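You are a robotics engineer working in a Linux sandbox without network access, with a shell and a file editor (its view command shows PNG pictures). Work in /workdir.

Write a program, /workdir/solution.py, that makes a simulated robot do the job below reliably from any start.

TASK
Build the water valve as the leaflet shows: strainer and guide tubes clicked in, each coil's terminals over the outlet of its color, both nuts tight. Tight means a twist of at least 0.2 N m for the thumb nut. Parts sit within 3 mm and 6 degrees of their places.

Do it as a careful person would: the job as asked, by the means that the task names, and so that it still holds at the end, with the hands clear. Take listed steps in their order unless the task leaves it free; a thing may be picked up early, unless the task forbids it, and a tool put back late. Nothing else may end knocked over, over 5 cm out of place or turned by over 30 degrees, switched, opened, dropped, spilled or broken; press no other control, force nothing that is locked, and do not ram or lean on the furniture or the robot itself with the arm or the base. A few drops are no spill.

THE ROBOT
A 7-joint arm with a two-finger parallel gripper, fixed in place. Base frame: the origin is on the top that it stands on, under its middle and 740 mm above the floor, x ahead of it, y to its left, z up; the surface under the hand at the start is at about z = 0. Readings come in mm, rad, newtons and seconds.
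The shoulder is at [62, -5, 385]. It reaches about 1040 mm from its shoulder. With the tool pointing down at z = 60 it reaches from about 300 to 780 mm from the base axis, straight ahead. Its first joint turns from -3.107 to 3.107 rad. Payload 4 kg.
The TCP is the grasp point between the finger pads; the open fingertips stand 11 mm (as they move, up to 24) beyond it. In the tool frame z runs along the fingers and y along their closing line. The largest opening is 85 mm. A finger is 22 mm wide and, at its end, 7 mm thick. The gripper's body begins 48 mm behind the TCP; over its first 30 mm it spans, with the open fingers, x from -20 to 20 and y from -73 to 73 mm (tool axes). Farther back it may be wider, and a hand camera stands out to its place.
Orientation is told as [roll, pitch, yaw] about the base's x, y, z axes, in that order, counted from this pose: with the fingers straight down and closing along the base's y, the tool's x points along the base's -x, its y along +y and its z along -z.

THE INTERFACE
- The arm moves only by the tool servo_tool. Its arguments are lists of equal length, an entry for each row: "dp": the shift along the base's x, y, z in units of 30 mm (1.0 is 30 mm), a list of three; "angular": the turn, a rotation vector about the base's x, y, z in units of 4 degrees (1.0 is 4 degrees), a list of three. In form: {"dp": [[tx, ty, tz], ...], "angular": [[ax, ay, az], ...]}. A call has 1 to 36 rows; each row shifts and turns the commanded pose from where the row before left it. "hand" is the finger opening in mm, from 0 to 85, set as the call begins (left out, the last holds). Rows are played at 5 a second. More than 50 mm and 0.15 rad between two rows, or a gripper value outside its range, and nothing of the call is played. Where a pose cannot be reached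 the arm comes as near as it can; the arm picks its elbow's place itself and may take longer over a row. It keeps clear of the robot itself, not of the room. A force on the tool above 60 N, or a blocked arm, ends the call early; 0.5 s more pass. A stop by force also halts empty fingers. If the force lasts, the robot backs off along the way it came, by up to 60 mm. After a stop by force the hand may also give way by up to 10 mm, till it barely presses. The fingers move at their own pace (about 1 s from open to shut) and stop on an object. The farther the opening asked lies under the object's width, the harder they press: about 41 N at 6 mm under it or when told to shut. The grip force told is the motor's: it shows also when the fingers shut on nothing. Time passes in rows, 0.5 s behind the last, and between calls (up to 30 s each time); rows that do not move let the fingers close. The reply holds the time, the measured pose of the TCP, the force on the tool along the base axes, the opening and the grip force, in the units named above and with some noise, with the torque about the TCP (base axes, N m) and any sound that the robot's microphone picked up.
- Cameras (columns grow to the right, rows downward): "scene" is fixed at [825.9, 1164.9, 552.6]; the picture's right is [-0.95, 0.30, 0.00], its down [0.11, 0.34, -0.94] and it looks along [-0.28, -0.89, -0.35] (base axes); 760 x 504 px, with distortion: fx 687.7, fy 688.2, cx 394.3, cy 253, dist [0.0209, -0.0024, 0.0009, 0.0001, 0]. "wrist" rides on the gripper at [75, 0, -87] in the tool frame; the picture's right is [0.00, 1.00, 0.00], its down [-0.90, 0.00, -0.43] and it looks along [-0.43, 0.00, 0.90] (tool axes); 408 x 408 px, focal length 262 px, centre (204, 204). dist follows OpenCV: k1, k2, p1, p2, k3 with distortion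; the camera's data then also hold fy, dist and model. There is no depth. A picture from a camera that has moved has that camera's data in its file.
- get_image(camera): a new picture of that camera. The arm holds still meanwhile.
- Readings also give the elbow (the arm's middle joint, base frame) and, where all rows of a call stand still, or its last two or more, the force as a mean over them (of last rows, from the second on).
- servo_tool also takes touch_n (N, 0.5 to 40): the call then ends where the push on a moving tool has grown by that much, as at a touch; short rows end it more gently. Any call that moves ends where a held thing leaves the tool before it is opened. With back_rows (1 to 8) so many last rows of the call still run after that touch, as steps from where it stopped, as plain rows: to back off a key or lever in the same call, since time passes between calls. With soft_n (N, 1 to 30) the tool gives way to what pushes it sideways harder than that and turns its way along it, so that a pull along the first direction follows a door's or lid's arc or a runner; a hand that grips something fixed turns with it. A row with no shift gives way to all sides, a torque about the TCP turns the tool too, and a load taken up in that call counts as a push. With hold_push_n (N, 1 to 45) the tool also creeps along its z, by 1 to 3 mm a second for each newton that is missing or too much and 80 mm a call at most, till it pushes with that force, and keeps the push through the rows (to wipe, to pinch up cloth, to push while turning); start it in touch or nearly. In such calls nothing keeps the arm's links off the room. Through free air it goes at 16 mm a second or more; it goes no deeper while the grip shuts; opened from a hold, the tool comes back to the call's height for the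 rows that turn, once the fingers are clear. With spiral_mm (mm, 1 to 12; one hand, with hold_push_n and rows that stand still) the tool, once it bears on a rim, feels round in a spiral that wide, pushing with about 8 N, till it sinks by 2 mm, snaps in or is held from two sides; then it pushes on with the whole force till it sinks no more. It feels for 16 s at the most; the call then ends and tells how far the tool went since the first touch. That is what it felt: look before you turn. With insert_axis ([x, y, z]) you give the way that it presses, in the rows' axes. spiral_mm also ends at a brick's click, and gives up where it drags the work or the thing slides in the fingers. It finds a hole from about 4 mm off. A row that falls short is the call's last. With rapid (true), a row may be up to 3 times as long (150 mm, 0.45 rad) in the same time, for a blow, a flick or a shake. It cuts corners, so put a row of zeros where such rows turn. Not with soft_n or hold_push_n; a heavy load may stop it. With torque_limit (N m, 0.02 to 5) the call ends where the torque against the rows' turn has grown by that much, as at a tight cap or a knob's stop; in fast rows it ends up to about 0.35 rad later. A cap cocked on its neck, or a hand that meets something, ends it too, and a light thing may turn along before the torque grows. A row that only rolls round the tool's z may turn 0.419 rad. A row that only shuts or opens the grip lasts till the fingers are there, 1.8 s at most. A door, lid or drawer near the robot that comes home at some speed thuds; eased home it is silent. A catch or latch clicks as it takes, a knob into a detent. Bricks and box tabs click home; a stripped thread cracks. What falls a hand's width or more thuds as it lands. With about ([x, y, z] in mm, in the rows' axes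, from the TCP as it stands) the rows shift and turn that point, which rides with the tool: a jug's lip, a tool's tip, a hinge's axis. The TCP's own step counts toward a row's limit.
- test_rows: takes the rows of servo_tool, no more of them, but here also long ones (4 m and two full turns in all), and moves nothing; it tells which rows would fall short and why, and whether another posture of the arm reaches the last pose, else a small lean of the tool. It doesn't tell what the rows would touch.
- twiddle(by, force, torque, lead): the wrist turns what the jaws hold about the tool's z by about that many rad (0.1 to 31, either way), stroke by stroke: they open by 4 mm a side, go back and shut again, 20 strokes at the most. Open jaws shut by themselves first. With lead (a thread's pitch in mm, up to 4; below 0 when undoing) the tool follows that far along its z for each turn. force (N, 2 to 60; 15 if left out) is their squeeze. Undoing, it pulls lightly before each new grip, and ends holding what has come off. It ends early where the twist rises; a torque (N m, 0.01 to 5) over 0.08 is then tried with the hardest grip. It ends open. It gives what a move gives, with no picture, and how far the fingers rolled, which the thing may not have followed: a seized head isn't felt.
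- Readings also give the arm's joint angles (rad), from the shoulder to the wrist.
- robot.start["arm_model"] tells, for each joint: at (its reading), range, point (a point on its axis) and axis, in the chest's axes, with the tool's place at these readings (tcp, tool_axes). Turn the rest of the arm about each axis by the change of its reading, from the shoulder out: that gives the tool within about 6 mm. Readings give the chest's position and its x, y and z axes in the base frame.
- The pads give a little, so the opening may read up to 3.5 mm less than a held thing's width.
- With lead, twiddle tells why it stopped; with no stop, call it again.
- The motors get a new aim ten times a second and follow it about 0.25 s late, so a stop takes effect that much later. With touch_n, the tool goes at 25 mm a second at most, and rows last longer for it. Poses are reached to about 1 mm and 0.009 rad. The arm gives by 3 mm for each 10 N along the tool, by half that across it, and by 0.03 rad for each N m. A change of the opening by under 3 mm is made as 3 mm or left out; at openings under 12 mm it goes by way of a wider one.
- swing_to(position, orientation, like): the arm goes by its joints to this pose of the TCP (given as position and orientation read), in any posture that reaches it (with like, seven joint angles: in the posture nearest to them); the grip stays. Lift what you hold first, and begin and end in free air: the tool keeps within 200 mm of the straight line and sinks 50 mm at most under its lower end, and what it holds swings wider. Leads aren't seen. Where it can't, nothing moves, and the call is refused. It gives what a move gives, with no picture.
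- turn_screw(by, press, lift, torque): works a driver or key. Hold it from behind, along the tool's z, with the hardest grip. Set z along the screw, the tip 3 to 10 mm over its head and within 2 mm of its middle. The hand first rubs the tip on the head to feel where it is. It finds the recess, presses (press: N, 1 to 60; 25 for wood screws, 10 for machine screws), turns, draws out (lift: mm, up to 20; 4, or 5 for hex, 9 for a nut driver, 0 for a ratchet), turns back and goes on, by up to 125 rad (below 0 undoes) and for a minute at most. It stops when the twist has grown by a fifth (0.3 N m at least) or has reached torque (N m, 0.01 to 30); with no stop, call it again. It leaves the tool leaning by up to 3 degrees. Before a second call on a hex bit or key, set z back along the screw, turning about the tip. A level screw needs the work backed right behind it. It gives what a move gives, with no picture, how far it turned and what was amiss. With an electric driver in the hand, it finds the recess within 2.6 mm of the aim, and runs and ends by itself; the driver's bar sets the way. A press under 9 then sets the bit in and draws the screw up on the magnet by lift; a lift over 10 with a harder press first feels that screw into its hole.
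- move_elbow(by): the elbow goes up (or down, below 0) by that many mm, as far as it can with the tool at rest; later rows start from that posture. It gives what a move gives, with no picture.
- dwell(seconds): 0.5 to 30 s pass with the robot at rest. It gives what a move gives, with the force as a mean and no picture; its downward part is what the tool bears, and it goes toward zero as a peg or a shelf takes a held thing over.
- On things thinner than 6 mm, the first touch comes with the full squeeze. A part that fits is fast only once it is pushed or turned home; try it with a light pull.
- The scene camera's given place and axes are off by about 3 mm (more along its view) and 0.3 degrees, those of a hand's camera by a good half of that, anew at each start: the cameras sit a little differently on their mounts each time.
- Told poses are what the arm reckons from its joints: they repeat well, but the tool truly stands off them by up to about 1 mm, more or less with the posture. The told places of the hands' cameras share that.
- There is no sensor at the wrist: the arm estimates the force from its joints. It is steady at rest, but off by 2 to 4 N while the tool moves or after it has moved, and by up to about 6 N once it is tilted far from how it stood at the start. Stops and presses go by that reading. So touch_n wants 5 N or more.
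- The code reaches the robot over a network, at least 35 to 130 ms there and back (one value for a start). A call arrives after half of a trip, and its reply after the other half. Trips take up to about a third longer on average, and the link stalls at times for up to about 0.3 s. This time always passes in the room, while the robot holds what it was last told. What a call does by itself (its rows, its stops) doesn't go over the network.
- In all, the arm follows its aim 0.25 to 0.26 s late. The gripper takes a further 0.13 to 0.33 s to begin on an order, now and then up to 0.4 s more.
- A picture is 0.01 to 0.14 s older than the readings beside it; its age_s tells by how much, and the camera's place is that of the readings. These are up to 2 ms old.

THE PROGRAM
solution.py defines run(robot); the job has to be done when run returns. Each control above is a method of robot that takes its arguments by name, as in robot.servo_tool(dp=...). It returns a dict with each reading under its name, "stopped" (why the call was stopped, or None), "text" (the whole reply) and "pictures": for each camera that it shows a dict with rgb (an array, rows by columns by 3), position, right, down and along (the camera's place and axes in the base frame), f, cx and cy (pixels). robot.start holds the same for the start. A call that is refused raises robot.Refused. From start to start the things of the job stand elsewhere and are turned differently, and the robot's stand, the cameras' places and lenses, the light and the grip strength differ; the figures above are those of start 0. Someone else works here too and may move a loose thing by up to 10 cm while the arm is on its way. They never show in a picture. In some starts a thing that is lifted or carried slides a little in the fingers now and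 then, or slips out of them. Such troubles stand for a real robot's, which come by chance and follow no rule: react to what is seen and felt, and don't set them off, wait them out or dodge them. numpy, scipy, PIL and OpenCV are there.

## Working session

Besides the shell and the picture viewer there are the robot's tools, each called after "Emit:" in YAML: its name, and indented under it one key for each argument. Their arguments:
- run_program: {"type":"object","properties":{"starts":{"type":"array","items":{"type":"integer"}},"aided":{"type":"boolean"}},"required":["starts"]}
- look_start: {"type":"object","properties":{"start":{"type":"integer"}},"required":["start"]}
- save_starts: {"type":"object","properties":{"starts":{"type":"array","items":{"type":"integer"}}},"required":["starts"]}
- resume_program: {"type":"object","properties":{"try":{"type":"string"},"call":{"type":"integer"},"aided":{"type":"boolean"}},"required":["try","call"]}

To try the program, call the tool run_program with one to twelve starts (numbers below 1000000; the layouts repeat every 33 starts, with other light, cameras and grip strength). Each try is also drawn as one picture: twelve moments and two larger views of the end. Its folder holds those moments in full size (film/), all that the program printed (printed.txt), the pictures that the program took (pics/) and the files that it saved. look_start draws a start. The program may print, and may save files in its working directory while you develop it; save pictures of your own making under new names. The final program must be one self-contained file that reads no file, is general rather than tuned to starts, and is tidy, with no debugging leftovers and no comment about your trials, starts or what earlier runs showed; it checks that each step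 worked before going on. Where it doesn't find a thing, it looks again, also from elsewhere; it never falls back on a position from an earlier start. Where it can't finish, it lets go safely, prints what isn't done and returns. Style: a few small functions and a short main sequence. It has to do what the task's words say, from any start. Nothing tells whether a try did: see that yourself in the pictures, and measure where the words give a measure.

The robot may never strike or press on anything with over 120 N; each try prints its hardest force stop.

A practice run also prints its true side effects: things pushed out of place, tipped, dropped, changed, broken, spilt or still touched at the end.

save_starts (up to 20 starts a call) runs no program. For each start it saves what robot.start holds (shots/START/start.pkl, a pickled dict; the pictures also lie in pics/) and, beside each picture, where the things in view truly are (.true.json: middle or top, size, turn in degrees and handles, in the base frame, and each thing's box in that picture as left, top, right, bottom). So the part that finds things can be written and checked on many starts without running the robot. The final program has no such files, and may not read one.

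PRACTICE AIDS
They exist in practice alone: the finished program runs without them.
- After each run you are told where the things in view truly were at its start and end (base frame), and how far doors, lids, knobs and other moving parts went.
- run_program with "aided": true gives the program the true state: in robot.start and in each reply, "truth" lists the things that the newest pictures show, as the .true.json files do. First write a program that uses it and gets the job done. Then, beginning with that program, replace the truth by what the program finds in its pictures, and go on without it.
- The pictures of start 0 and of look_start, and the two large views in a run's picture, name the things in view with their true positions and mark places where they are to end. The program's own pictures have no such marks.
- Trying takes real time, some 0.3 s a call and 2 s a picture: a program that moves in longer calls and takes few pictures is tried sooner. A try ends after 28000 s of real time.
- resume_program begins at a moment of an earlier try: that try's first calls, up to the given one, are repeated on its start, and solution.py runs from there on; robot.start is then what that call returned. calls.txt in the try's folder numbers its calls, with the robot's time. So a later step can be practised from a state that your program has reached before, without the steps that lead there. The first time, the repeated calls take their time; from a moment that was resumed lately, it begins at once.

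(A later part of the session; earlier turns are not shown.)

```bash
cd /workdir; cat src/10_geometry.py src/15_models.py
```

```text
"""Builds the three-way water valve of the leaflet.

Every thing is described by a few rings and boxes. The same shapes are matched to the edges and colours in the
pictures to find the things, and are used to keep the hand clear of them. Lengths are in mm, angles in rad,
and a pose is a 4 x 4 matrix.
"""
import collections
import copy
import functools
import heapq
import itertools

import cv2
import numpy as np
from scipy.spatial.transform import Rotation

# ---------------------------------------------------------------- poses

X, Y, Z = np.eye(3)
inv, norm, rad = np.linalg.inv, np.linalg.norm, np.radians


def unit(v):
    return v / np.maximum(norm(v, axis=-1, keepdims=True), 1e-9)


def wrap(angle):
    return (angle + np.pi) % (2 * np.pi) - np.pi


def shift(x=0.0, y=0.0, z=0.0):
    pose = np.eye(4)
    pose[:3, 3] = x, y, z
    return pose


def turn(rotation_vector):
    pose = np.eye(4)
    pose[:3, :3] = cv2.Rodrigues(np.asarray(rotation_vector, float))[0]
    return pose


def apply(pose, points):
    return np.asarray(points, float) @ pose[:3, :3].T + pose[:3, 3]


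def rotation_between(start, end):
    return Rotation.from_matrix(end[:3, :3] @ start[:3, :3].T).as_rotvec()


def ramp(value, zero, one):
    return np.clip((value - zero) / (one - zero), 0, 1)


def heading(vector):
    return np.arctan2(vector[1], vector[0])


def spread(low, high, step):
    """The middles of equal pieces of an interval, each about `step` long."""
    count = max(1, round((high - low) / step))
    return low + (np.arange(count) + 0.5) * (high - low) / count


# ---------------------------------------------------------------- shapes

class Ring:
    """A tube about the z axis of `pose`; with no bore it is a cylinder."""

    def __init__(self, radius, low, high, paint=None, bore=0.0, pose=np.eye(4), rims="TBt"):
        self.radius, self.low, self.high, self.paint, self.bore = radius, low, high, paint, bore
        self.pose, self.back, self.rims = pose, inv(pose), rims
        self.hull = np.vstack([self.circle(radius, z, max(3, radius / 4))[0] for z in (low, high)])

    def circle(self, radius, z, step):
        angle = spread(0, 2 * np.pi, min(step / radius, 0.8))
        out = np.stack([np.cos(angle), np.sin(angle), 0 * angle], 1)
        return out * radius + Z * z, np.cross(Z, out)

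    def edges(self, eye, step):
        """Points and directions on the rims (T, B: top and bottom; t, b: those of the bore) and the outline."""
        rims = {"T": (self.radius, self.high), "B": (self.radius, self.low),
                "t": (self.bore, self.high), "b": (self.bore, self.low)}
        found = [self.circle(*rims[key], step) for key in self.rims if rims[key][0]]
        away = norm(eye[:2])
        if away > self.radius and self.high - self.low > 3:
            z = spread(self.low, self.high, step)[:, None]
            for angle in heading(eye) + np.arccos(self.radius / away) * np.array([-1, 1]):
                found.append((self.radius * np.array([np.cos(angle), np.sin(angle), 0]) + Z * z, Z + 0 * z))
        return found

    def surface(self, step):
        faces = [(r, z) for r in spread(self.bore, self.radius, step) for z in (self.low, self.high)]
        side = [(self.radius, z) for z in spread(self.low, self.high, step)]
        return np.vstack([self.circle(r, z, step)[0] for r, z in faces + side])

    def distance(self, p):
        gap = np.stack([norm(p[..., :2], axis=-1) - self.radius, np.maximum(self.low - p[..., 2], p[..., 2] - self.high)])
        return norm(np.maximum(gap, 0), axis=0) + np.minimum(gap.max(0), 0)

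    def hides(self, eye, p, skin=0.2):
        ray = eye - p + 1e-9
        ends = (np.array([[self.low + skin], [self.high - skin]]) - p[:, 2]) / ray[:, 2]
        square, middle = (ray[:, :2] ** 2).sum(1), (p[:, :2] * ray[:, :2]).sum(1)
        half = np.sqrt(np.maximum(middle ** 2 - square * ((p[:, :2] ** 2).sum(1) - (self.radius - skin) ** 2), 0))
        enter = np.maximum(np.maximum(ends.min(0), (-middle - half) / square), 0)
        leave = np.minimum(np.minimum(ends.max(0), (-middle + half) / square), 1)
        widest = np.maximum(*(norm(p[:, :2] + ray[:, :2] * t[:, None], axis=1) for t in (enter, leave)))
        return (enter < leave) & (widest > self.bore + skin if self.bore else True)


class Box:
    """A box along the axes of `pose`, with round holes (x, y, radius) in its top."""

    def __init__(self, xs, ys, zs, paint=None, pose=np.eye(4), holes=()):
        self.ends = np.array([xs, ys, zs], float).T
        self.paint, self.pose, self.back, self.holes = paint, pose, inv(pose), holes
        steps = np.array([step for step in itertools.product(np.linspace(0, 1, 7), repeat=3)
                          if np.isin(step, (0, 1)).sum() >= 2])
        self.hull = self.ends[0] + steps * (self.ends[1] - self.ends[0])

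    def edges(self, eye, step):
        found = []
        for axis in range(3):
            run = spread(*self.ends[:, axis], step)
            sides = [[run] if i == axis else self.ends[:, i] for i in range(3)]
            thin = self.ends[1, 2] - self.ends[0, 2] <= 3
            if thin and axis == 2:
                continue
            if thin:
                sides[2] = sides[2][1:]
            for corner in itertools.product(*sides):
                found.append((np.stack(np.broadcast_arrays(*corner), 1), np.tile(np.eye(3)[axis], (len(run), 1))))
        for x, y, radius in self.holes:
            points, directions = Ring(radius, 0, 0).circle(radius, self.ends[1, 2], step)
            found.append((points + (x, y, 0), directions))
        return found

    def surface(self, step):
        runs = [spread(*self.ends[:, i], step) for i in range(3)]
        faces = [np.meshgrid(*[self.ends[:, i] if i == axis else runs[i] for i in range(3)]) for axis in range(3)]
        return np.vstack([np.stack(face, -1).reshape(-1, 3) for face in faces])

    def distance(self, p):
        gap = np.maximum(self.ends[0] - p, p - self.ends[1])
        return norm(np.maximum(gap, 0), axis=-1) + np.minimum(gap.max(-1), 0)

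    def hides(self, eye, p, skin=0.2):
        ends = (self.ends[:, None] + np.array([skin, -skin])[:, None, None] - p) / (eye - p + 1e-9)
        return np.maximum(ends.min(0).max(1), 0) < np.minimum(ends.max(0).min(1), 1)


class Shape:
    """A rigid body of rings and boxes. Its methods work in its own frame."""

    def __init__(self, *pieces, grain=3.0):
        self.pieces = pieces
        self.skin = np.vstack([apply(piece.pose, np.vstack([piece.surface(grain), piece.hull])) for piece in pieces])
        low, high = self.skin.min(0) - 1, self.skin.max(0) + 1
        self.bounds, self.middle = Box(*zip(low, high)), Z * (low + high) / 2
        self.size = norm(self.skin - self.middle, axis=1).max()
        painted = [(piece.paint, apply(piece.pose, piece.surface(grain * 0.6))) for piece in pieces if piece.paint]
        self.paints = [(paint, points[::len(points) // 200 + 1]) for paint, points in painted]

    def gap(self, points):
        """How far the nearest of the points lies outside."""
        rough = self.bounds.distance(points)
        if rough.min() > 30:
            return rough.min()
        return min(piece.distance(apply(piece.back, points[rough <= 30])).min() for piece in self.pieces)

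    def hides(self, eye, points):
        hidden = self.bounds.hides(eye, points)
        if hidden.any():
            both = np.vstack([eye, points[hidden]])
            local = [apply(piece.back, both) for piece in self.pieces]
            hidden[hidden] = np.any([piece.hides(p[0], p[1:]) for piece, p in zip(self.pieces, local)], axis=0)
        return hidden

    def outline(self, eye, step):
        """Points and directions of the edges that the eye sees."""
        found = [(apply(piece.pose, points), directions @ piece.pose[:3, :3].T)
                 for piece in self.pieces for points, directions in piece.edges(apply(piece.back, eye), step)]
        points, directions = (np.vstack(column) for column in zip(*found))
        seen = ~self.hides(eye, points)
        return points[seen], directions[seen]


class Thing:
    """A shape at a pose in the base frame."""

    def __init__(self, kind, pose):
        self.kind, self.shape, self.pose = kind, SHAPES[kind], pose
        self.evidence = 0.0

    @property
    def middle(self):
        return apply(self.pose, self.shape.middle)

    @property
    def skin(self):
        return apply(self.pose, self.shape.skin)

    @property
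    def tilt(self):
        return np.arccos(np.clip(self.pose[2, 2], -1, 1))

    def moved(self, offset, rotation=0 * Z):
        """The thing shifted, and turned about its middle."""
        return Thing(self.kind, shift(*self.middle + offset) @ turn(rotation) @ shift(*-self.middle) @ self.pose)

    def hides(self, eye, points):
        back = inv(self.pose)
        return self.shape.hides(apply(back, eye), apply(back, points))


def clearance(points, things, enough=30.0, table=False):
    """How far the points keep from the things, and if asked from the table, up to `enough`."""
    least = min(enough, points[:, 2].min() + 4) if table else enough
    for thing in things:
        offsets = points - thing.middle
        near = np.einsum("ij,ij->i", offsets, offsets) < (thing.shape.size + enough) ** 2
        if near.any():
            least = min(least, thing.shape.gap(apply(inv(thing.pose), points[near])))
    return least


# ---------------------------------------------------------------- the things

# The valve's frame lies on the table under the middle seat: x runs along the seats, y towards the inlet.
SEATS = {"blue": -46.0, "green": 0.0, "brown": 46.0}
STUDS = (-84.0, 84.0)
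INLET = (0.0, 52.0)


def valve_shape():
    pieces = [Box((-99.5, 99.5), (-49.5, 69.5), (0, 3)), Box((-67.7, 67.7), (-19.7, 19.7), (3, 28)),
              Ring(14, 3, 34, "brass", 9.5, shift(*INLET), "Tt"),
              Ring(7.5, -40, -19, None, 0, shift(0, 0, 15) @ turn(X * rad(90)), "")]
    for colour, x in SEATS.items():
        outlet = shift(x, 0, 15) @ turn(X * rad(90))
        pieces += [Ring(17.6, 28, 35, None, 12.4, shift(x)), Ring(4.4, 28, 30, None, 0, shift(x), "T"),
                   Ring(7, 19, 35, None, 0, outlet, ""), Ring(8.1, 35, 41, colour, 0, outlet)]
    for x in STUDS:
        pieces += [Ring(5.5, 3, 76, None, 0, shift(x), "T"), Ring(2.9, 76, 96, None, 0, shift(x), ""),
                   Box(sorted(np.sign(x) * np.array([99.5, 122])), (-11.7, 11.7), (0, 3))]
    return Shape(*pieces)


def coil_shape(colour):
    """The terminals point along -y."""
    return Shape(Ring(14.6, 0, 14.7, colour, 7.7, rims="Bb"), Ring(15, 14.7, 23.3, None, 7.7, rims="B"),
                 Ring(14.9, 23.3, 27.5, colour, 7.7), Box((-9, 9), (-22.2, -11), (1.5, 11.7), colour),
                 Box((-7.8, -1.2), (-30.3, -22.2), (6, 7)), Box((1.2, 7.8), (-30.3, -22.2), (6, 7)))


# A part's frame lies under its axis, with z up as it sits in the valve.
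SHAPES = {
    "strainer": Shape(Ring(8.5, 0, 14, None, rims="B"), Ring(12.8, 14, 17, "red"), Ring(8.2, 17, 28, "red", 4.7)),
    "diaphragm": Shape(Ring(12, 0, 2, "black"), Ring(7.8, 2, 15, "white", 5.5)),
    "plunger": Shape(Ring(4.75, 0, 1.5, "black", rims="B"), Ring(4.75, 1.5, 32), Ring(3.3, 32, 34, "white", rims="T")),
    "tube": Shape(Ring(11.7, 0, 3.8, "white", 8.5, rims="Bb"), Ring(17, 3.8, 7.5, "white", 8.5, rims="TB"),
                  Ring(11.5, 7.5, 16, "white", rims="T"), Ring(7.2, 16, 49.5)),
    **{colour + " coil": coil_shape(colour) for colour in SEATS},
    "yoke": Shape(Box((-98, 98), (-14.7, 14.7), (0, 2.5), "white",
                      holes=[(x, 0, 8.4) for x in SEATS.values()] + [(x, 0, 3.8) for x in STUDS]),
                  Box((-40, 40), (-14.7, -13), (2.5, 14)), Box((-40, 40), (13, 14.7), (2.5, 14))),
    "nut": Shape(Ring(6, 0, 6.2, "brass", 3.3, rims="Bb"), Ring(12.1, 6.2, 17.2, "brass", 3.3)),
    "valve": valve_shape(),
    "holder": Shape(Box((-90, 90), (-22.5, 22.5), (0, 4.5), "white"), Ring(13, 4.5, 16, None, 9.5, shift(67.5)),
                    *[Ring(9, 4.5, 16, None, 5.5, shift(x)) for x in (-67.5, -22.5, 22.5)]),
    "leaflet": Shape(Box((-210, 210), (0, 300), (-3, 0), "white", turn(X * rad(62))), grain=20),
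    "prop": Shape(Box((-205, 205), (30, 195), (0, 50)), Box((-205, 205), (75, 165), (50, 135)), grain=50),
    "wall": Shape(Box((-1500, 1500), (195, 700), (0, 1000)), grain=250),
    "stand": Shape(Box((-330, 118), (-140, 140), (0, 110)), grain=50),
    "mast": Shape(Ring(55, 100, 1500, pose=shift(-105, 130)), grain=100),
}

DOWN = np.diag([-1.0, 1, -1, 1])
HAND = Shape(Ring(39, -190, -97), Ring(50, -350, -190),
             Box((-58, -35), (-16, 16), (-118, -79)), Box((35, 78), (-48, 48), (-166, -134)),
             Box((60, 95), (-16, 16), (-119, -81)), Box((35, 60), (-6, 6), (-128, -104)), grain=12)


def fingertip(width):
    """How far beyond the TCP the fingers end at this opening."""
    return np.sqrt(57 ** 2 - (width / 2 - 6) ** 2) - 32.8


@functools.cache
def fingers(width):
    """The pads, the links behind them and the palm, in the tool's frame."""
    tip, pad = fingertip(width), width / 2
    spans = [(11, pad, pad + 6.5, tip - 37.5, tip), (11, pad + 6.5, pad + 14, tip - 40, tip - 6),
             (14, pad + 1, pad + 19, tip - 58, tip - 35), (14, pad + 1, pad + 33, tip - 62, tip - 43),
             (20, pad * 0.6, pad + 16, tip - 75, tip - 53), (14, 30, 62 + pad / 4, -96, tip - 60)]
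    return Shape(*[Box((-x, x), sorted((side * inner, side * outer)), (back, front))
                   for x, inner, outer, back, front in spans for side in (-1, 1)],
                 Box((-20, 20), (-42, 42), (-100, -47)), grain=6)


def hand_skin(width):
    return np.vstack([fingers(round(width)).skin, HAND.skin])


Part = collections.namedtuple("Part", "count paint tilts least")
PARTS = {**{colour + " coil": Part(1, colour, (0,), 0.36) for colour in SEATS},
         "strainer": Part(1, "red", (0, 110), 0.36), "nut": Part(2, "brass", (0,), 0.36),
         "tube": Part(3, "white", (0, 103), 0.33), "yoke": Part(1, "white", (0,), 0.45),
         "holder": Part(1, "white", (0,), 0.45), "diaphragm": Part(3, "white", (0,), 0.5),
         "plunger": Part(3, None, (0, 90), 0.38)}

# Where the pads may take a part: its width there, the stretch of its axis that is so wide, and the height that the
# pads must stay above. A part goes into the valve by its first hold.
Hold = collections.namedtuple("Hold", "width low high above")
HOLDS = {**{colour + " coil": [Hold(30, 0, 27.5, 15)] for colour in SEATS},
         "strainer": [Hold(16.4, 17, 28, 18.5), Hold(25.6, 14, 17, -99)],
         "diaphragm": [Hold(15.6, 2, 15, 8), Hold(15.6, 2, 15, 3.5)],
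         "plunger": [Hold(9.5, 0, 32, 20), Hold(9.5, 0, 32, 26.5), Hold(9.5, 0, 32, -99)],
         "tube": [Hold(14.4, 16, 49.5, 18), Hold(34, 3.8, 7.5, -99)],
         "yoke": [Hold(29.4, 0, 14, 3)], "nut": [Hold(24.2, 6.2, 17.2, 7)]}

# The leaflet's steps: each part, its place in the valve's frame, and how far above that it is still clear.
Step = collections.namedtuple("Step", "kind place entry")
STEPS = [Step("strainer", (*INLET, 20.5), 13.5), *[Step("diaphragm", (x, 0, 30.3), 4.7) for x in SEATS.values()],
         *[Step("plunger", (x, 0, 37), 8.5) for x in SEATS.values()],
         *[Step("tube", (x, 0, 31.2), 40) for x in SEATS.values()],
         *[Step(colour + " coil", (x, 0, 47.2), 33.5) for colour, x in SEATS.items()],
         Step("yoke", (0, 0, 76), 20), *[Step("nut", (x, 0, 78.5), 17.5) for x in STUDS]]
```

```bash
cd /workdir; cat src/20_vision.py src/30_arm.py
```

```text
# ---------------------------------------------------------------- pictures

class Camera:
    """A pinhole camera; `free` is 1 where the hand is not in the way."""

    def __init__(self, picture):
        self.focal = np.array([picture["f"], picture.get("fy", picture["f"])])
        self.centre = np.array([picture["cx"], picture["cy"]]) - 0.5
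        axes = np.array([picture[name] for name in ("right", "down", "along")]).T
        self.pose = shift(*picture["position"]) @ turn(Rotation.from_matrix(axes).as_rotvec())
        self.free = np.ones(picture["rgb"].shape[:2], np.float32)

    @property
    def eye(self):
        return self.pose[:3, 3]

    def at(self, pose):
        moved = copy.copy(self)
        moved.pose = pose
        return moved

    def project(self, points):
        local = (points - self.eye) @ self.pose[:3, :3]
        return local[..., :2] / np.maximum(local[..., 2:], 1) * self.focal + self.centre

    def ground(self, pixels, z):
        """Where the rays through these pixels meet the height z."""
        flat = (np.asarray(pixels, float) - self.centre) / self.focal
        rays = np.concatenate([flat, np.ones_like(flat[..., :1])], -1) @ self.pose[:3, :3].T
        return self.eye + rays * (z - self.eye[2]) / np.minimum(rays[..., 2:], -1e-3)

    def pixel_size(self, point):
        return norm(point - self.eye, axis=-1) / self.focal[0]

    def cover(self, image, pieces, pose, border=2):
        """Blanks what these pieces of a shape cover in the image."""
        for piece in pieces:
            corners = apply(pose @ piece.pose, piece.hull)
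            corners = corners[(corners - self.eye) @ self.pose[:3, 2] > 15]
            if len(corners):
                hull = cv2.convexHull(self.project(corners).round().astype(np.int32))
                cv2.fillConvexPoly(image, hull, 0)
                cv2.polylines(image, [hull], True, 0, 2 * border)

    def sees(self, points, others=()):
        seen = sample(self.free, self.project(points)) > 0.9
        for other in others:
            if seen.any():
                seen[seen] = ~other.hides(self.eye, points[seen])
        return seen


class View(Camera):
    """A picture with its camera."""

    def __init__(self, picture):
        super().__init__(picture)
        self.rgb = picture["rgb"].astype(np.float32)
        if "dist" in picture:
            lens = np.array([[self.focal[0], 0, self.centre[0]], [0, self.focal[1], self.centre[1]], [0, 0, 1]])
            self.rgb = cv2.undistort(self.rgb, lens, np.asarray(picture["dist"], float))
        self.smooth = cv2.GaussianBlur(self.rgb, (0, 0), 0.6)
        level = np.log(self.smooth + 8)
        self.chroma = level[..., ::2] - level[..., 1:2]
        self.fields, self.paints = {}, {}

    def tell_paints(self, wood):
        """How well each pixel's colour goes with each paint. `wood` is the table's chroma in this camera."""
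        red, blue = (self.chroma - wood).transpose(2, 0, 1)
        warm = red + 0.48 * blue
        light = (self.smooth[..., 1] + 8) / (cv2.medianBlur(self.rgb[..., 1].astype(np.uint8), 51) + 8.0)
        paints = {"red": ramp(warm, 0.25, 0.45),
                  "brown": ramp(warm, 0.04, 0.12) * ramp(warm, 0.5, 0.38) * ramp(blue, -0.4, -0.25),
                  "green": ramp(warm, -0.08, -0.2) * ramp(red, -0.05, -0.15) * ramp(blue, 0.25, 0.15),
                  "blue": ramp(blue, 0.35, 0.45),
                  "brass": ramp(blue, -0.17, -0.32) * ramp(red, -0.22, -0.12) * ramp(warm, 0.15, 0.05),
                  "white": ramp(blue, 0.05, 0.17) * ramp(blue, 0.48, 0.38) * ramp(abs(warm), 0.14, 0.07),
                  "black": ramp(light, 0.85, 0.55) * ramp(abs(warm), 0.2, 0.1)}
        self.paints = {name: paint.astype(np.float32) for name, paint in paints.items()}

    def edge_field(self, blur):
        """Each pixel's edge as the cosine and sine of twice its direction, near 0 where there is no sharp edge."""
        if not self.fields:
            dx, dy = (cv2.Scharr(np.log(self.smooth + 30), -1, *order, scale=1 / 32) for order in ((1, 0), (0, 1)))
            shading = sum((cv2.GaussianBlur(slope, (0, 0), 3.5) ** 2).sum(2) for slope in (dx, dy))
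            xx, yy, xy = (dx * dx).sum(2), (dy * dy).sum(2), (dx * dy).sum(2)
            sharp = ramp(shading / (xx + yy + 1e-9), 0.7, 0.25) * self.free / (xx + yy + 0.035 ** 2)
            self.fields[0] = np.dstack([(yy - xx) * sharp, -2 * xy * sharp])
        if blur not in self.fields:
            self.fields[blur] = cv2.GaussianBlur(self.fields[0], (0, 0), blur)
        return self.fields[blur]


def sample(image, pixels):
    if not pixels.size:
        return np.zeros(pixels.shape[:-1] + image.shape[2:])
    grid = np.asarray(pixels, np.float32).reshape(-1, pixels.shape[-2], 2)
    return cv2.remap(image, grid, None, cv2.INTER_LINEAR).reshape(pixels.shape[:-1] + image.shape[2:])


def blobs(mask, least=3):
    _, _, stats, centres = cv2.connectedComponentsWithStats(mask.astype(np.uint8))
    return centres[1:][stats[1:, cv2.CC_STAT_AREA] >= least]


def seen_edges(thing, view, others, spacing):
    """The thing's edge points (own frame) that nothing hides, their directions in the picture, and their share."""
    step = spacing * view.pixel_size(thing.middle)
    points, directions = thing.shape.outline(apply(inv(thing.pose), view.eye), step)
    placed = apply(thing.pose, points)
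    along = view.project(apply(thing.pose, points + 0.01 * directions)) - view.project(placed)
    seen = view.sees(placed, others)
    return points[seen], unit(along[seen]), seen.mean()


def edge_scores(thing, view, others=(), shifts=np.zeros((1, 3)), blur=0, spacing=2.0):
    """How well the thing's edges lie on the picture's for each shift, and the share and the number of them seen."""
    points, along, share = seen_edges(thing, view, others, spacing)
    if len(points) < 6:
        return np.zeros(len(shifts)), 0.0, 0
    field = sample(view.edge_field(blur), view.project(apply(thing.pose, points) + shifts[:, None]))
    doubled = np.stack([along[:, 0] ** 2 - along[:, 1] ** 2, 2 * along[:, 0] * along[:, 1]], 1)
    return field.reshape(len(shifts), -1) @ doubled.ravel() / len(points), share, len(points)


def square(reach, step):
    run = np.arange(-round(reach / step), round(reach / step) + 1) * step
    return np.array([(x, y, 0.0) for x in run for y in run])


def nearest_edges(view, pixels, across, reach):
    """How far across each point the clearest near edge lies in the picture, and how clear it is."""
    run = np.arange(-reach - 0.75, reach + 0.76, 0.25)
    line = pixels[:, None] + across[:, None] * run[:, None]
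    beside = (across @ [[0, 1], [-1, 0]])[:, None]
    values = sum(sample(view.smooth, line + k * beside) for k in (-1, 0, 1)) / 3
    slope, run = norm(values[:, 4:] - values[:, :-4], axis=2), run[3:-3]
    before, here, after = slope[:, :-2], slope[:, 1:-1], slope[:, 2:]
    worth = ((here >= before) & (here > after)) * np.sqrt(here) * np.exp(-(run / reach) ** 2)
    best = np.arange(len(pixels)), worth.argmax(1)
    between = (before - after)[best] / np.minimum((before - 2 * here + after)[best], -1e-6) / 2
    strength = here[best] / (values.mean((1, 2)) + 30)
    return run[best[1]] + 0.25 * between, (worth[best] > 0) * strength ** 2 / (strength ** 2 + 0.08 ** 2)


def slack(x=0.0, y=0.0, z=0.0, roll=0.0, pitch=0.0, yaw=0.0):
    """The ways in which a pose may be off, and by how much: one shift and turn to a row. Angles are in degrees."""
    rows = np.diag([x, y, z, rad(roll), rad(pitch), rad(yaw)])
    return rows[rows.any(1)]


def refine(thing, views, play, others=(), reaches=(3, 2, 1.5, 1.5), mount=slack(), spacing=2.0):
    """Moves a thing, within its `play`, till its edges lie on the pictures'.

    The camera may be off on its `mount`, too. Returns the thing and the camera's true pose in its told frame.
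    """
    def moved(amounts):
        own, camera = amounts[:len(play)] @ play, amounts[len(play):] @ mount
        return thing.moved(own[:3], own[3:]), shift(*camera[:3]) @ turn(camera[3:])

    amounts = np.zeros(len(play) + len(mount))
    for reach in reaches:
        (now, offset), rows = moved(amounts), []
        nudged = [moved(amounts + step) for step in 0.01 * np.eye(len(amounts))]
        for view in views:
            camera = view.at(view.pose @ offset)
            points, along, _ = seen_edges(now, camera, others, spacing)
            if len(points) >= 6:
                across, pixels = along @ [[0, 1], [-1, 0]], camera.project(apply(now.pose, points))
                slopes = [((view.at(view.pose @ nudge).project(apply(other.pose, points)) - pixels) * across).sum(1)
                          for other, nudge in nudged]
                rows.append(np.column_stack([*nearest_edges(view, pixels, across, reach), np.transpose(slopes) / 0.01]))
        if not rows:
            break
        table, step = np.vstack(rows), 0 * amounts
        gaps, clear, slopes = table[:, 0], table[:, 1], table[:, 2:]
        for _ in range(8):
            weighted = slopes.T * clear / (1 + ((gaps - slopes @ step) * 2.5 / reach) ** 2) ** 2
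            step = np.linalg.solve(weighted @ slopes + np.eye(len(amounts)), weighted @ gaps - amounts)
        amounts += step
    return moved(amounts)


# ---------------------------------------------------------------- the arm

class Trouble(Exception):
    """A step that did not work."""


def line(start, goal, step=40.0):
    """Poses along a straight line, one row apart."""
    way, rotation = goal[:3, 3] - start[:3, 3], rotation_between(start, goal)
    count = int(max(norm(way) / step, norm(rotation) / 0.13)) + 1
    return [shift(*start[:3, 3] + way * t) @ turn(rotation * t) @ shift(*-start[:3, 3]) @ start
            for t in np.arange(1, count + 1) / count]


def raised(pose, height):
    return shift(z=height) @ pose


def lean_of(tool):
    return np.arccos(np.clip(-tool[2, 2], -1, 1))


class Joints:
    """Foretells what the arm's joints do."""

    def __init__(self, start):
        model, chest = start["arm_model"], np.array(start["chest position"])
        self.points, self.axes = model["point"] + chest, unit(np.array(model["axis"]))
        self.zero, self.limits = np.array(model["at"]), np.array(model["range"])
        self.tool = shift(*model["tcp"] + chest) @ turn(Rotation.from_matrix(model["tool_axes"]).inv().as_rotvec())
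        self.shoulder = np.append(self.points[0, :2], self.points[1, 2])
        self.wrist = apply(inv(self.tool), self.points[5])

    def forward(self, angles):
        """The tool's pose, and a point and the axis of each joint."""
        pose, points, axes = np.eye(4), [], []
        for point, axis, angle in zip(self.points, self.axes, angles - self.zero):
            points.append(pose[:3, :3] @ point + pose[:3, 3])
            axes.append(pose[:3, :3] @ axis)
            hinge = turn(axis * angle)
            hinge[:3, 3] = point - hinge[:3, :3] @ point
            pose = pose @ hinge
        return pose @ self.tool, np.array(points), np.array(axes)

    def stretch(self, pose):
        return norm(apply(pose, self.wrist) - self.shoulder)

    def within_reach(self, pose):
        return 249 < self.stretch(pose) < 726

    def column(self, pose, height):
        """Poses one row apart from this one up to a height, drawn aside where the arm's reach calls for it."""
        poses = []
        for lift in np.linspace(0, height - pose[2, 3], int((height - pose[2, 3]) / 25) + 2)[1:]:
            x, y, z = apply(pose, self.wrist) + Z * lift - self.shoulder
            radius = np.sqrt(np.clip(x * x + y * y, 249 ** 2 - z * z, 726 ** 2 - z * z))
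            poses.append(shift(*np.array([x, y]) * (radius / np.hypot(x, y) - 1), lift) @ pose)
        return poses

    def rough(self, pose):
        """A first guess of the joint angles for a pose."""
        bearing = heading(apply(pose, self.wrist) - self.shoulder)
        upright = turn(unit(np.cross(Z, pose[:3, 2])) * lean_of(pose)) @ pose
        return np.array([bearing, 0.7, 0, 1.7, 0, 0.7, wrap(heading(upright[:3, 0]) - bearing)])

    def correct(self, angles, goal, ease=np.ones(7), wish=np.zeros(7)):
        """A step of the joints toward the goal, as like `wish` as may be, and how far off the goal was."""
        pose, points, axes = self.forward(angles)
        slopes = np.hstack([np.cross(axes, pose[:3, 3] - points) / 300, axes])
        error = np.append((goal[:3, 3] - pose[:3, 3]) / 300, rotation_between(pose, goal))
        eased = slopes * ease[:, None]
        return wish + eased @ np.linalg.solve(slopes.T @ eased + 1e-4 * np.eye(6), error - wish @ slopes), norm(error)

    def posture(self, goal):
        """Joint angles for a pose, with the elbow up and the forearm hardly twisted; None if there are none."""
        angles, twists = self.rough(goal), np.array([0, 0, 1, 0, 1, 0, 0])
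        for _ in range(25):
            step, error = self.correct(angles, goal, 9 - 8 * twists, -0.4 * angles * twists)
            angles = wrap(angles + step / max(1, 2 * abs(step).max()))
            if abs(step).max() < 0.003:
                break
        return angles if error < 0.01 and self.allows(angles, 0.12) else None

    def allows(self, angles, margin=0.02):
        margins = np.where(np.arange(7) == 3, 0.005, margin)
        return ((angles > self.limits[:, 0] + margins) & (angles < self.limits[:, 1] - margins)).all()

    def follow(self, angles, path):
        """The angles after the tool has gone along the path; None if it can't."""
        for goal in path if angles is not None else ():
            for _ in range(3):
                step, error = self.correct(angles, goal)
                angles = angles + step
            if error > 0.01 or not self.allows(angles):
                return None
        return angles

    def links_clear(self, angles, things):
        shoulder, elbow, wrist = self.forward(angles)[1][[1, 3, 5]]
        return clearance(np.vstack([np.linspace(shoulder, elbow, 12), np.linspace(elbow, wrist, 9)]), things, 70) > 65

    def swings(self, first, last, skin, things, room):
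        """The postures at which to halt on the joints' straight way, so that no swing bulges; None if it isn't clear."""
        count = 12 * int(max(abs(last - first) / (0.7, 0.7, 0.7, 0.7, 1.5, 1, 3)) + 1)
        postures, places = np.linspace(first, last, count + 1), []
        for angles in postures:
            pose = self.forward(angles)[0]
            places.append(pose[:3, 3])
            if clearance(apply(pose, skin), things, table=True) < room or not self.links_clear(angles, things):
                return None
        for stride in (count, count // 2, count // 3, count // 4):
            legs = [np.array(places[start:start + stride + 1]) for start in range(0, count, stride)]
            if all(norm(np.cross(leg - leg[0], unit(leg[-1] - leg[0])), axis=1).max() < 150
                   and leg[:, 2].min() > leg[[0, -1], 2].min() - 35 for leg in legs):
                return postures[stride::stride]
        return None

    def plan(self, start, angles, goal, skin, things):
        """A clear way for a hand with this skin: rows up, swings across, rows down, and the angles at its end."""
        for height in (0, 110, 150, 200, 260, 340):
            rise = self.column(start, height) if height > start[2, 3] else []
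            over, *sink = *self.column(goal, max(height, goal[2, 3] + 10))[::-1], goal
            up = rise[-1] if rise else start
            room = min(clearance(apply(pose, skin), things, 26, table=True) for pose in (up, over)) - 2
            first, last = (self.follow(angles, rise), self.posture(over)) if room > 10 else (None, None)
            end = self.follow(last, sink)
            if (first is not None and end is not None and self.links_clear(end, things)
                    and all(clearance(apply(pose, skin), things) > 0 for pose in rise + sink)):
                halts = self.swings(first, last, skin, things, room)
                if halts is not None:
                    return Way(rise, [(self.forward(halt)[0], halt) for halt in halts[:-1]] + [(over, last)], sink, end)
        return None


Way = collections.namedtuple("Way", "rise swings sink angles")


class Arm:
    """The robot with its latest readings."""

    def __init__(self, robot):
        self.robot, self.reading, self.joints = robot, robot.start, Joints(robot.start)
        self.offset = np.eye(4)
        self.heard = ""

    @property
    def pose(self):
        rotation = Rotation.from_euler("xyz", self.reading["orientation"]).as_rotvec()
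        return shift(*self.reading["position"]) @ turn(rotation) @ DOWN

    @property
    def width(self):
        return self.reading["width"]

    @property
    def angles(self):
        return np.array(self.reading["joint angles"])

    def call(self, control, **arguments):
        try:
            self.reading = getattr(self.robot, control)(**arguments)
        except self.robot.Refused as refusal:
            raise Trouble(f"{control} was refused: {refusal}") from refusal
        self.heard += self.reading["text"]
        return self.reading["stopped"]

    def play(self, path, **options):
        """Moves through the poses, one to a row. Returns why it was stopped, or None."""
        steps = list(zip([self.pose] + path, path))
        return self.call("servo_tool", dp=[((b[:3, 3] - a[:3, 3]) / 30).tolist() for a, b in steps],
                         angular=[(rotation_between(a, b) / rad(4)).tolist() for a, b in steps], **options)

    def move(self, goal, **options):
        return self.play(line(self.pose, goal), **options)

    def set_fingers(self, width):
        self.move(self.pose, hand=float(width))

    def expect(self, pose, stopped):
        if stopped or norm(self.pose[:3, 3] - pose[:3, 3]) > 6 or norm(rotation_between(self.pose, pose)) > 0.06:
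            raise Trouble(f"the hand did not get where it was sent ({stopped or 'it fell short'})")

    def plan(self, goal, skin, things):
        return self.joints.plan(self.pose, self.angles, goal, skin, things)

    def travel(self, way, **options):
        """Goes the planned way; the options are for its last rows."""
        if way is None:
            raise Trouble("there is no clear way for the hand")
        if way.rise:
            self.expect(way.rise[-1], self.play(way.rise))
        for pose, angles in way.swings:
            orientation = Rotation.from_matrix((pose @ DOWN)[:3, :3]).as_euler("xyz")
            self.expect(pose, self.call("swing_to", position=pose[:3, 3].tolist(), orientation=orientation.tolist(),
                                        like=angles.tolist()))
        self.expect(way.sink[-1], self.play(way.sink, **options))

    def view(self, picture=None):
        view = View(picture or self.robot.get_image(camera="wrist")["pictures"]["wrist"])
        view.pose = view.pose @ self.offset
        view.cover(view.free, fingers(round(self.width)).pieces, self.pose)
        return view
```

```bash
cd /workdir; cat src/40_find.py src/50_grips.py
```

```text
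# ---------------------------------------------------------------- finding things

def best_shifts(guesses, view, shifts, others=(), blur=1.0, spacing=3.0):
    """The guesses, each shifted to where its edges lie best on the picture's; those that explain most come first."""
    tried = []
    for guess in guesses:
        scores, _, count = edge_scores(guess, view, others, apply(turn(Z * heading(guess.pose[:, 0])), shifts), blur, spacing)
        offset = apply(turn(Z * heading(guess.pose[:, 0])), shifts[scores.argmax()])
        tried.append(((scores.max() - 0.15) * count, guess.moved(offset)))
    return [thing for gain, thing in sorted(tried, key=lambda entry: -entry[0]) if gain > 0]


def clearest(things, view, play):
    """Refines the things and gives the one that fits best, if it fits well."""
    fitted = [refine(thing, [view], play)[0] for thing in things]
    rated = [(np.sqrt(share) * scores[0], thing) for thing in fitted for scores, share, _ in [edge_scores(thing, view)]]
    score, thing = max(rated, key=lambda entry: entry[0], default=(0, None))
    return thing if score > 0.3 else None


def find_valve(view):
    """Tries the valve's body at every blue or green spot, taking that for one of its outlets."""
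    red, green, blue = np.log(view.smooth + 20).transpose(2, 0, 1)
    masks = {"green": green - np.maximum(red, blue) > 0.08, "blue": (blue - red > 0.4) & (blue > green)}
    guesses = [Thing("valve", shift(*spot[:2]) @ turn(Z * yaw) @ shift(-SEATS[colour], 39))
               for colour, mask in masks.items() for spot in view.ground(blobs(mask), 17) if 150 < norm(spot[:2]) < 850
               for yaw in rad(np.arange(0, 360, 5))]
    facing = [guess for guess in guesses if guess.pose[:3, 1] @ unit(guess.pose[:3, 3]) > -0.1]
    return clearest(best_shifts(facing, view, square(9, 3))[:6], view, slack(10, 10, yaw=5))


def find_beside(valve, kind, place, view):
    """Looks for the leaflet or the holder in a wide field about a place beside the valve."""
    guesses = [Thing(kind, valve.pose @ shift(*place) @ turn(Z * yaw)) for yaw in rad(np.arange(-24, 25, 2))]
    return clearest(best_shifts(guesses, view, square(160, 4), blur=1.2)[:2], view, slack(10, 10, yaw=5))


def paint_score(part, view, others):
    """How well the picture has the part's colours where the part would show them."""
    shares = []
    for paint, points in part.shape.paints:
        points = apply(part.pose, points)
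        points = points[view.sees(points, [part, *others])]
        if len(points) > 5:
            shares.append(sample(view.paints[paint], view.project(points)).mean())
    return np.mean(shares) if shares else 0.5


def match(part, view, others, leeway=0):
    """How well a part matches a picture, within some leeway, and how much that picture has to say about it."""
    size = view.pixel_size(part.middle)
    if size > 2.2 or not view.sees(apply(part.pose, part.shape.skin[::40])).any():
        return 0.0, 0.0
    shifts = square(leeway, 0.7 * size)
    scores, share, _ = edge_scores(part, view, others, shifts)
    paint = paint_score(part.moved(shifts[scores.argmax()]), view, others)
    return scores.max() * (0.3 + 0.7 * ramp(paint, 0, 0.6)), ramp(share, 0.3, 1) ** 2 / max(size, 0.7) ** 2


@functools.cache
def resting(kind, tilt):
    """The part's pose as it rests over the origin with its axis tilted by so many degrees."""
    pose = turn(X * rad(tilt))
    return shift(*-apply(pose, SHAPES[kind].middle)[:2], -apply(pose, SHAPES[kind].skin)[:, 2].min()) @ pose


def has_heading(part):
    return part.kind in ("yoke", "holder") or "coil" in part.kind or 0.1 < part.tilt < 3


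def spots(view, kind, known):
    """Pixels, the likeliest first, with this colour and with edges in several directions, outside the known things."""
    free = view.free.copy()
    for thing in known:
        on_plate = thing.kind in ("valve", "holder") and SHAPES[kind].size < 25
        view.cover(free, thing.shape.pieces[int(on_plate):], thing.pose, 3)
    field = view.edge_field(0) * (ramp(norm(view.edge_field(0), axis=2), 0.25, 0.6) * free)[..., None]
    size = 4 / view.pixel_size(view.ground(view.centre, 0))
    corner = cv2.GaussianBlur(norm(field, axis=2), (0, 0), size) - norm(cv2.GaussianBlur(field, (0, 0), size), axis=2)
    level = cv2.GaussianBlur(corner * free * view.paints.get(PARTS[kind].paint, 1), (0, 0), size)
    while level.max() > 0.025:
        pixel = cv2.minMaxLoc(level)[3]
        cv2.circle(level, pixel, round(5 * size), 0, -1)
        yield np.array(pixel)


def overlap(one, other):
    """Whether two things claim the same room."""
    return norm(one.middle - other.middle) < one.shape.size + other.shape.size and any(
        clearance(a.skin[::4], [b], 1) < -2.5 or b.kind != "valve" and b.shape.bounds.distance(apply(inv(b.pose), a.middle)) < 0
        for a, b in ((one, other), (other, one)))


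class Bench:
    """What is known of the things on the table."""

    def __init__(self, valve, leaflet):
        self.fixed = [valve, leaflet, Thing("prop", leaflet.pose), Thing("wall", leaflet.pose),
                      Thing("stand", np.eye(4)), Thing("mast", np.eye(4))]
        self.valve, self.built, self.loose, self.guesses, self.views = valve, [], [], [], []
        cells = apply(valve.pose, square(600, 40)) * (1, 1, 0) + Z * 15
        self.cells = np.array([cell for cell in cells[self.within(cells, 0.92)] if clearance(cell[None], self.fixed[1:]) > 10])
        self.seen = np.zeros(len(self.cells))
        self.wood = None

    @property
    def things(self):
        return self.fixed + self.built + self.loose

    def within(self, points, share=1.0):
        """Whether points lie in the field about the valve in which parts are looked for, or in its inner share."""
        return norm(apply(inv(self.valve.pose), points)[..., :2] / (600, 410), axis=-1) < share

    def besides(self, part):
        return [thing for thing in self.things if thing is not part and (thing not in self.loose or not overlap(thing, part))]

    def floor(self, point):
        """The height of the table, or of the plate that lies there."""
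        for thing in self.things:
            plate = thing.shape.pieces[0]
            if thing.kind in ("valve", "holder") and plate.distance(apply(inv(thing.pose), point) * (1, 1, 0)) <= 0:
                return plate.ends[1, 2]
        return 0.0

    def coverage(self, camera):
        """How well a camera shows each cell of the field."""
        return camera.sees(self.cells, self.fixed) * ramp(norm(self.cells - camera.eye, axis=1), 540, 370)

    def weigh(self, part, view):
        score, weight = match(part, view, self.besides(part), leeway=3)
        part.evidence = min(part.evidence + weight * (score - PARTS[part.kind].least), 0.6)
        return score

    def search(self, view, kind, pixel):
        """The ways in which a part of this kind may rest at this pixel."""
        for tilt in PARTS[kind].tilts:
            rest = Thing(kind, resting(kind, tilt))
            floor = self.floor(view.ground(pixel, rest.middle[2])) * (kind != "holder")
            place = view.ground(pixel, rest.middle[2] + floor)
            guess, size = rest.moved((*place[:2], floor)), view.pixel_size(place)
            if rest.shape.size > 50:
                shifts = np.array([(x, y, 0) for x in np.arange(-96, 97, 4) for y in np.arange(-21, 22, 3)])
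                guesses = [guess.moved(0, Z * yaw) for yaw in rad(np.arange(0, 180 if kind == "yoke" else 360, 4))]
                guesses = best_shifts(guesses, view, shifts, blur=1.5, spacing=7)[:3]
                guesses = best_shifts(guesses, view, square(3, size))[:1]
            else:
                guesses = [guess.moved(0, Z * yaw) for yaw in rad(np.arange(0, 360 if has_heading(guess) else 1, 15))]
                guesses = best_shifts(guesses, view, square(16, max(1.7 * size, 1.5)))[:1]
            for guess in guesses:
                guess = guess.moved(Z * (self.floor(guess.middle) - floor) * (kind != "holder"))
                yield refine(guess, [view], slack(4, 4, yaw=8 * has_heading(guess)))[0]

    def choose(self):
        """Keeps the guesses that explain most and leave each other room."""
        self.guesses = [guess for guess in self.guesses if guess.evidence > -0.3]
        self.loose = []
        for guess in sorted(self.guesses, key=lambda guess: -guess.evidence * guess.shape.size):
            if guess.evidence > 0.01 and not any(overlap(guess, part) for part in self.loose):
                self.loose.append(guess)

    def missing(self, kind, evidence=0.2):
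        return (PARTS[kind].count - sum(part.kind == kind for part in self.built)
                - sum(part.kind == kind and part.evidence > evidence for part in self.loose))

    def take_in(self, view):
        """Weighs what is known against a new picture, and looks for further parts in it."""
        view.tell_paints(self.wood)
        self.views = self.views[-12:] + [view]
        self.seen += self.coverage(view)
        scores = {guess: self.weigh(guess, view) for guess in self.guesses}
        self.choose()
        for kind, spec in PARTS.items():
            known = self.fixed + self.built + [part for part in self.loose if part.evidence > 0.2 or
                                               scores.get(part, 1) > PARTS[part.kind].least + 0.1]
            for pixel in itertools.islice(spots(view, kind, known), 12 * (self.missing(kind) > 0)):
                place, fresh = view.ground(pixel, 12), [p for p in self.loose if p.kind == kind and p not in scores]
                if view.pixel_size(place) < 2 and self.within(place) and clearance(place[None], fresh, 20) > 15:
                    for part in self.search(view, kind, pixel):
                        self.consider(part, view)

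    def consider(self, part, view):
        score, weight = match(part, view, self.besides(part))
        if weight and score > PARTS[part.kind].least - 0.04 and not any(overlap(part, t) for t in self.fixed + self.built):
            for earlier in self.views:
                self.weigh(part, earlier)
            self.guesses.append(part)
            self.choose()

    def forget(self, part, reach=0.0):
        """Drops a part that has left its place, and what was seen of the table within reach of it."""
        self.guesses = [guess for guess in self.guesses if guess is not part and not overlap(guess, part)]
        self.seen[norm(self.cells - part.middle, axis=1) < reach] = 0
        self.views = []
        self.choose()

    def add(self, part):
        part.evidence = 0.3
        self.guesses.append(part)
        self.choose()


# ---------------------------------------------------------------- planning a move

# In the part's frame, `take` is the tool's pose as the fingers close and `tool` its pose once they hold.
# `rest` is the part's pose over the origin when it is let go.
Grip = collections.namedtuple("Grip", "take tool rest width opening")
Move = collections.namedtuple("Move", "grip way place")
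BACK = 50  # the hand looks at a part from this far before it takes it
HOVER = 8  # and at the valve when the part is this far from going in


def bearings(part, tilt, fitting):
    """Ways to turn the tool to a part that is to be let go with this tilt, each with a cost.

    The tool spins about the part's axis and leans about the closing line. The yoke may also roll into the grip.
    """
    spins = (0, 180) if part.kind == "yoke" or fitting and "coil" in part.kind else range(0, 360, 15)
    leans = range(-30, 31, 5) if fitting else range(-175, 181, 5)
    rolls = (0, -5, 5, -12, 12, -20, 20) if part.kind == "yoke" else (0,)
    for spin, lean, roll in itertools.product(rad(spins), rad(leans), rad(rolls)):
        spun = shift(z=9) @ turn(X * roll) @ shift(z=-9) @ turn(Z * spin)
        taking = part.pose @ spun @ turn(Y * lean) @ DOWN
        if lean_of(taking) < rad(66) and abs(taking[2, 1]) < 0.55:
            rest = resting(part.kind, tilt) @ turn(Z * np.copysign(np.pi / 2, lean)) if tilt else np.eye(4)
            both = np.array([lean_of(taking), lean_of(rest @ turn(Y * lean) @ DOWN)])
            if both[1] < rad(71):
                cost = 1.5 * both.sum() + 2 * both @ both + 6 * abs(taking[2, 1]) + 6 * abs(roll)
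                yield (spun, spin, lean, rest), taking, cost


@functools.cache
def pinch(hold, lean, floors, aside):
    """The leaning tool's pose that has most of the hold between the pads, and the length that it holds.

    The hand stays above the `floors`, each given as the bottom row of a pose of the part over it.
    """
    turned, tip = turn(Y * lean) @ DOWN, fingertip(hold.width)
    skin, pad = apply(turned, hand_skin(hold.width + 10)), apply(turned, fingers(round(hold.width)).pieces[0].hull)
    x, depth, z = (grid.ravel() for grid in np.meshgrid(np.arange(-8, 9, 2), np.arange(0, 10, 1.0),
                                                        np.arange(hold.low - 8, hold.high + 1)))
    origins = Z * z[:, None] - apply(turned, np.stack([x, 0 * x, tip - depth], 1))
    gap = np.min([origins @ up + height + (skin @ up).min() for *up, height in floors], axis=0)
    free = (origins[:, 2] + pad[:, 2].min() > hold.above - 0.01) & (gap > 0.5)
    axis = (Z * spread(hold.low, hold.high, 1)[:, None] - origins[:, None]) @ turned[:3, :3]
    inside = np.minimum(11 - abs(axis[..., 0]), np.minimum(tip - axis[..., 2] + 2, axis[..., 2] - tip + 37))
    held = ramp(inside, 1.5, 4).mean(1) * (hold.high - hold.low) * free
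    best = np.argmax(np.minimum(held, 16) - 0.6 * abs(x - aside) - 2 * ramp(gap, 3, 0) - 100 * ~free)
    return shift(*origins[best]) @ turned, held[best]


def room_cost(tool, width, opening, things):
    """The price of little room for the hand, open and shut; infinite where there is none."""
    room = clearance(apply(tool, np.vstack([hand_skin(opening), fingers(round(width)).skin[:300]])), things, 9)
    return 4 * ((9 - room) / 6) ** 2 if room > 1.5 else np.inf


def cheapest(options, price):
    """Options in the order of their whole cost. Each comes with a first cost, and `price` adds the rest lazily."""
    queue = [(cost, False, number, option) for number, (option, cost) in enumerate(options)]
    heapq.heapify(queue)
    while queue and queue[0][0] < np.inf:
        cost, priced, number, option = heapq.heappop(queue)
        if priced:
            yield option
        else:
            option, extra = price(option)
            heapq.heappush(queue, (cost + extra, True, number, option))


def way_cost(arm, start, goal):
    """The price of the way from start to goal, and of an awkward posture there."""
    before, after, stretch = arm.joints.rough(start), arm.joints.rough(goal), arm.joints.stretch(goal)
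    return (0.25 * abs(after - before).max() + norm(goal[:3, 2:] - start[:3, 2:], axis=0) @ (0.25, 0.001)
            + 0.1 * abs(after[6]) + ramp(stretch, 330, 250) * lean_of(goal))


def grips(arm, bench, part, tilt, fitting):
    """Grips that have room where the part is, the best first."""
    others, on_floor = bench.besides(part), raised(part.pose, -bench.floor(part.middle))

    def price(option):
        hold, (spun, spin, lean, rest) = option
        floors = tuple(tuple(pose[2].round(2)) for pose in (on_floor @ spun, rest))
        wanted, priced = min(9, 0.8 * (hold.high - max(hold.low, hold.above))), [(None, np.inf)]
        for aside, extra in itertools.product((0, -6, 6), (18, 8)):
            tool, held = pinch(hold, lean, floors, aside)
            taking = part.pose @ spun @ tool
            if held < 0.5 * wanted or not all(arm.joints.within_reach(taking @ shift(z=-z)) for z in (0, BACK)):
                break
            room = room_cost(taking, hold.width, hold.width + extra, others)
            grip = Grip(spun @ tool, turn(Z * spin) @ tool, rest @ turn(-Z * spin * bool(tilt)), hold.width, hold.width + extra)
            priced.append((grip, room + (extra < 18) + abs(aside) / 5 + 4 * max(0, 1 - held / wanted)))
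            if room < 1:
                break
        return min(priced, key=lambda entry: entry[1])

    holds = list(enumerate(HOLDS[part.kind][:1 if fitting else None]))
    return cheapest([((hold, bearing), cost + 2 * rank + way_cost(arm, arm.pose, taking))
                     for bearing, taking, cost in bearings(part, tilt, fitting) for rank, hold in holds], price)


def roomy(arm, start, grip, places, things):
    """Of the places (each with a cost) where a part may be let go, those that leave the hand room, the best first."""
    def price(place):
        tool = place @ grip.rest @ grip.tool
        if not all(arm.joints.within_reach(raised(tool, up)) for up in (0, 60)):
            return None, np.inf
        cost = room_cost(tool, grip.width, grip.width + 9, things)
        return place, cost if cost == np.inf else cost + room_cost(tool @ shift(z=-BACK), grip.width, grip.width + 9, things)

    return cheapest([(place, cost + way_cost(arm, start, place @ grip.rest @ grip.tool)) for place, cost in places], price)


def clear_spots(bench, part):
    """A few clear spots of the table, handy to the part, the valve and the arm, each with a cost."""
    points = apply(bench.valve.pose, square(390, 30)) * (1, 1, 0)
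    points = points[bench.within(points, 0.65) & (abs(norm(points, axis=1) - 530) < 170)]
    room = np.array([clearance(point + np.outer([12, 40], Z), bench.besides(part), 90) for point in points])
    costs = (norm(points - part.middle, axis=1) + norm(points - bench.valve.middle, axis=1)
             + abs(norm(points, axis=1) - 540)) / 800 + (90 - room) / 20
    chosen = []
    for index in np.argsort(costs):
        if room[index] > 35 and len(chosen) < 8 and all(norm(points[index] - spot) > 70 for spot, _ in chosen):
            chosen.append((points[index], costs[index]))
    return chosen


def layovers(arm, bench, part, tilt):
    """Places to set a part down with this tilt. One that is left lying must be easy to stand up from there."""
    for spot, cost in clear_spots(bench, part):
        for yaw in range(0, 360, 30):
            place = shift(*spot) @ turn(Z * rad(yaw))
            next_tool = place @ shift(0, -12, 22) @ turn(X * rad(52)) @ turn(Z * rad(-90)) @ DOWN
            if not tilt or (place[:3, 1] @ unit(spot) > 0.3 and arm.joints.within_reach(next_tool @ shift(z=-BACK)) and
                            clearance(apply(next_tool @ shift(z=-12), hand_skin(35)), bench.besides(part)) > 12):
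                yield place, cost


def carried(grip, kind):
    """The skin of the hand with the part in it."""
    return np.vstack([hand_skin(grip.width), apply(inv(grip.tool), SHAPES[kind].skin[::4])])


def plan_move(arm, bench, part, places, height, tilt=0, fitting=False):
    """A way to take the part and to bring it down on one of the places from this height; None if there is none."""
    others = bench.besides(part)
    pairs = ((grip, list(itertools.islice(roomy(arm, part.pose @ grip.take, grip, places, others), 6)))
             for grip in itertools.islice(grips(arm, bench, part, tilt, fitting), 200))
    for grip, options in itertools.islice((pair for pair in pairs if pair[1]), 25):
        tool = part.pose @ grip.take
        look = arm.plan(tool @ shift(z=-BACK), hand_skin(grip.opening), bench.things)
        angles = arm.joints.follow(look.angles, line(tool @ shift(z=-BACK), tool)) if look else None
        for place in options if angles is not None else ():
            goal = place @ grip.rest @ grip.tool
            way = arm.joints.plan(tool, angles, raised(goal, height), carried(grip, part.kind), others)
            leave = [goal, *line(goal, goal @ shift(z=-BACK), 20), *arm.joints.column(goal @ shift(z=-BACK), 220)]
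            if (way and arm.joints.follow(way.angles, leave) is not None
                    and all(clearance(apply(pose, hand_skin(grip.width + 9)), others) > 1 for pose in leave)):
                return Move(grip, look, place)
    return None


def plan_fitting(arm, bench, part, step):
    """A move that takes the part straight into the valve, or None."""
    turns = (0,) if "coil" in part.kind else (0, 180) if part.kind == "yoke" else range(0, 360, 15)
    places = [(bench.valve.pose @ shift(*step.place) @ turn(Z * yaw), 0) for yaw in rad(turns)]
    return plan_move(arm, bench, part, places, step.entry + HOVER, fitting=True) if part.tilt < 0.2 else None


def plan_layover(arm, bench, part):
    """A move that sets the part down on a clear spot, as nearly upright as it can, or None."""
    moves = (plan_move(arm, bench, part, list(layovers(arm, bench, part, tilt)), 15, tilt)
             for tilt in PARTS[part.kind].tilts if rad(tilt) < part.tilt + 0.3)
    return next(filter(None, moves), None)
```

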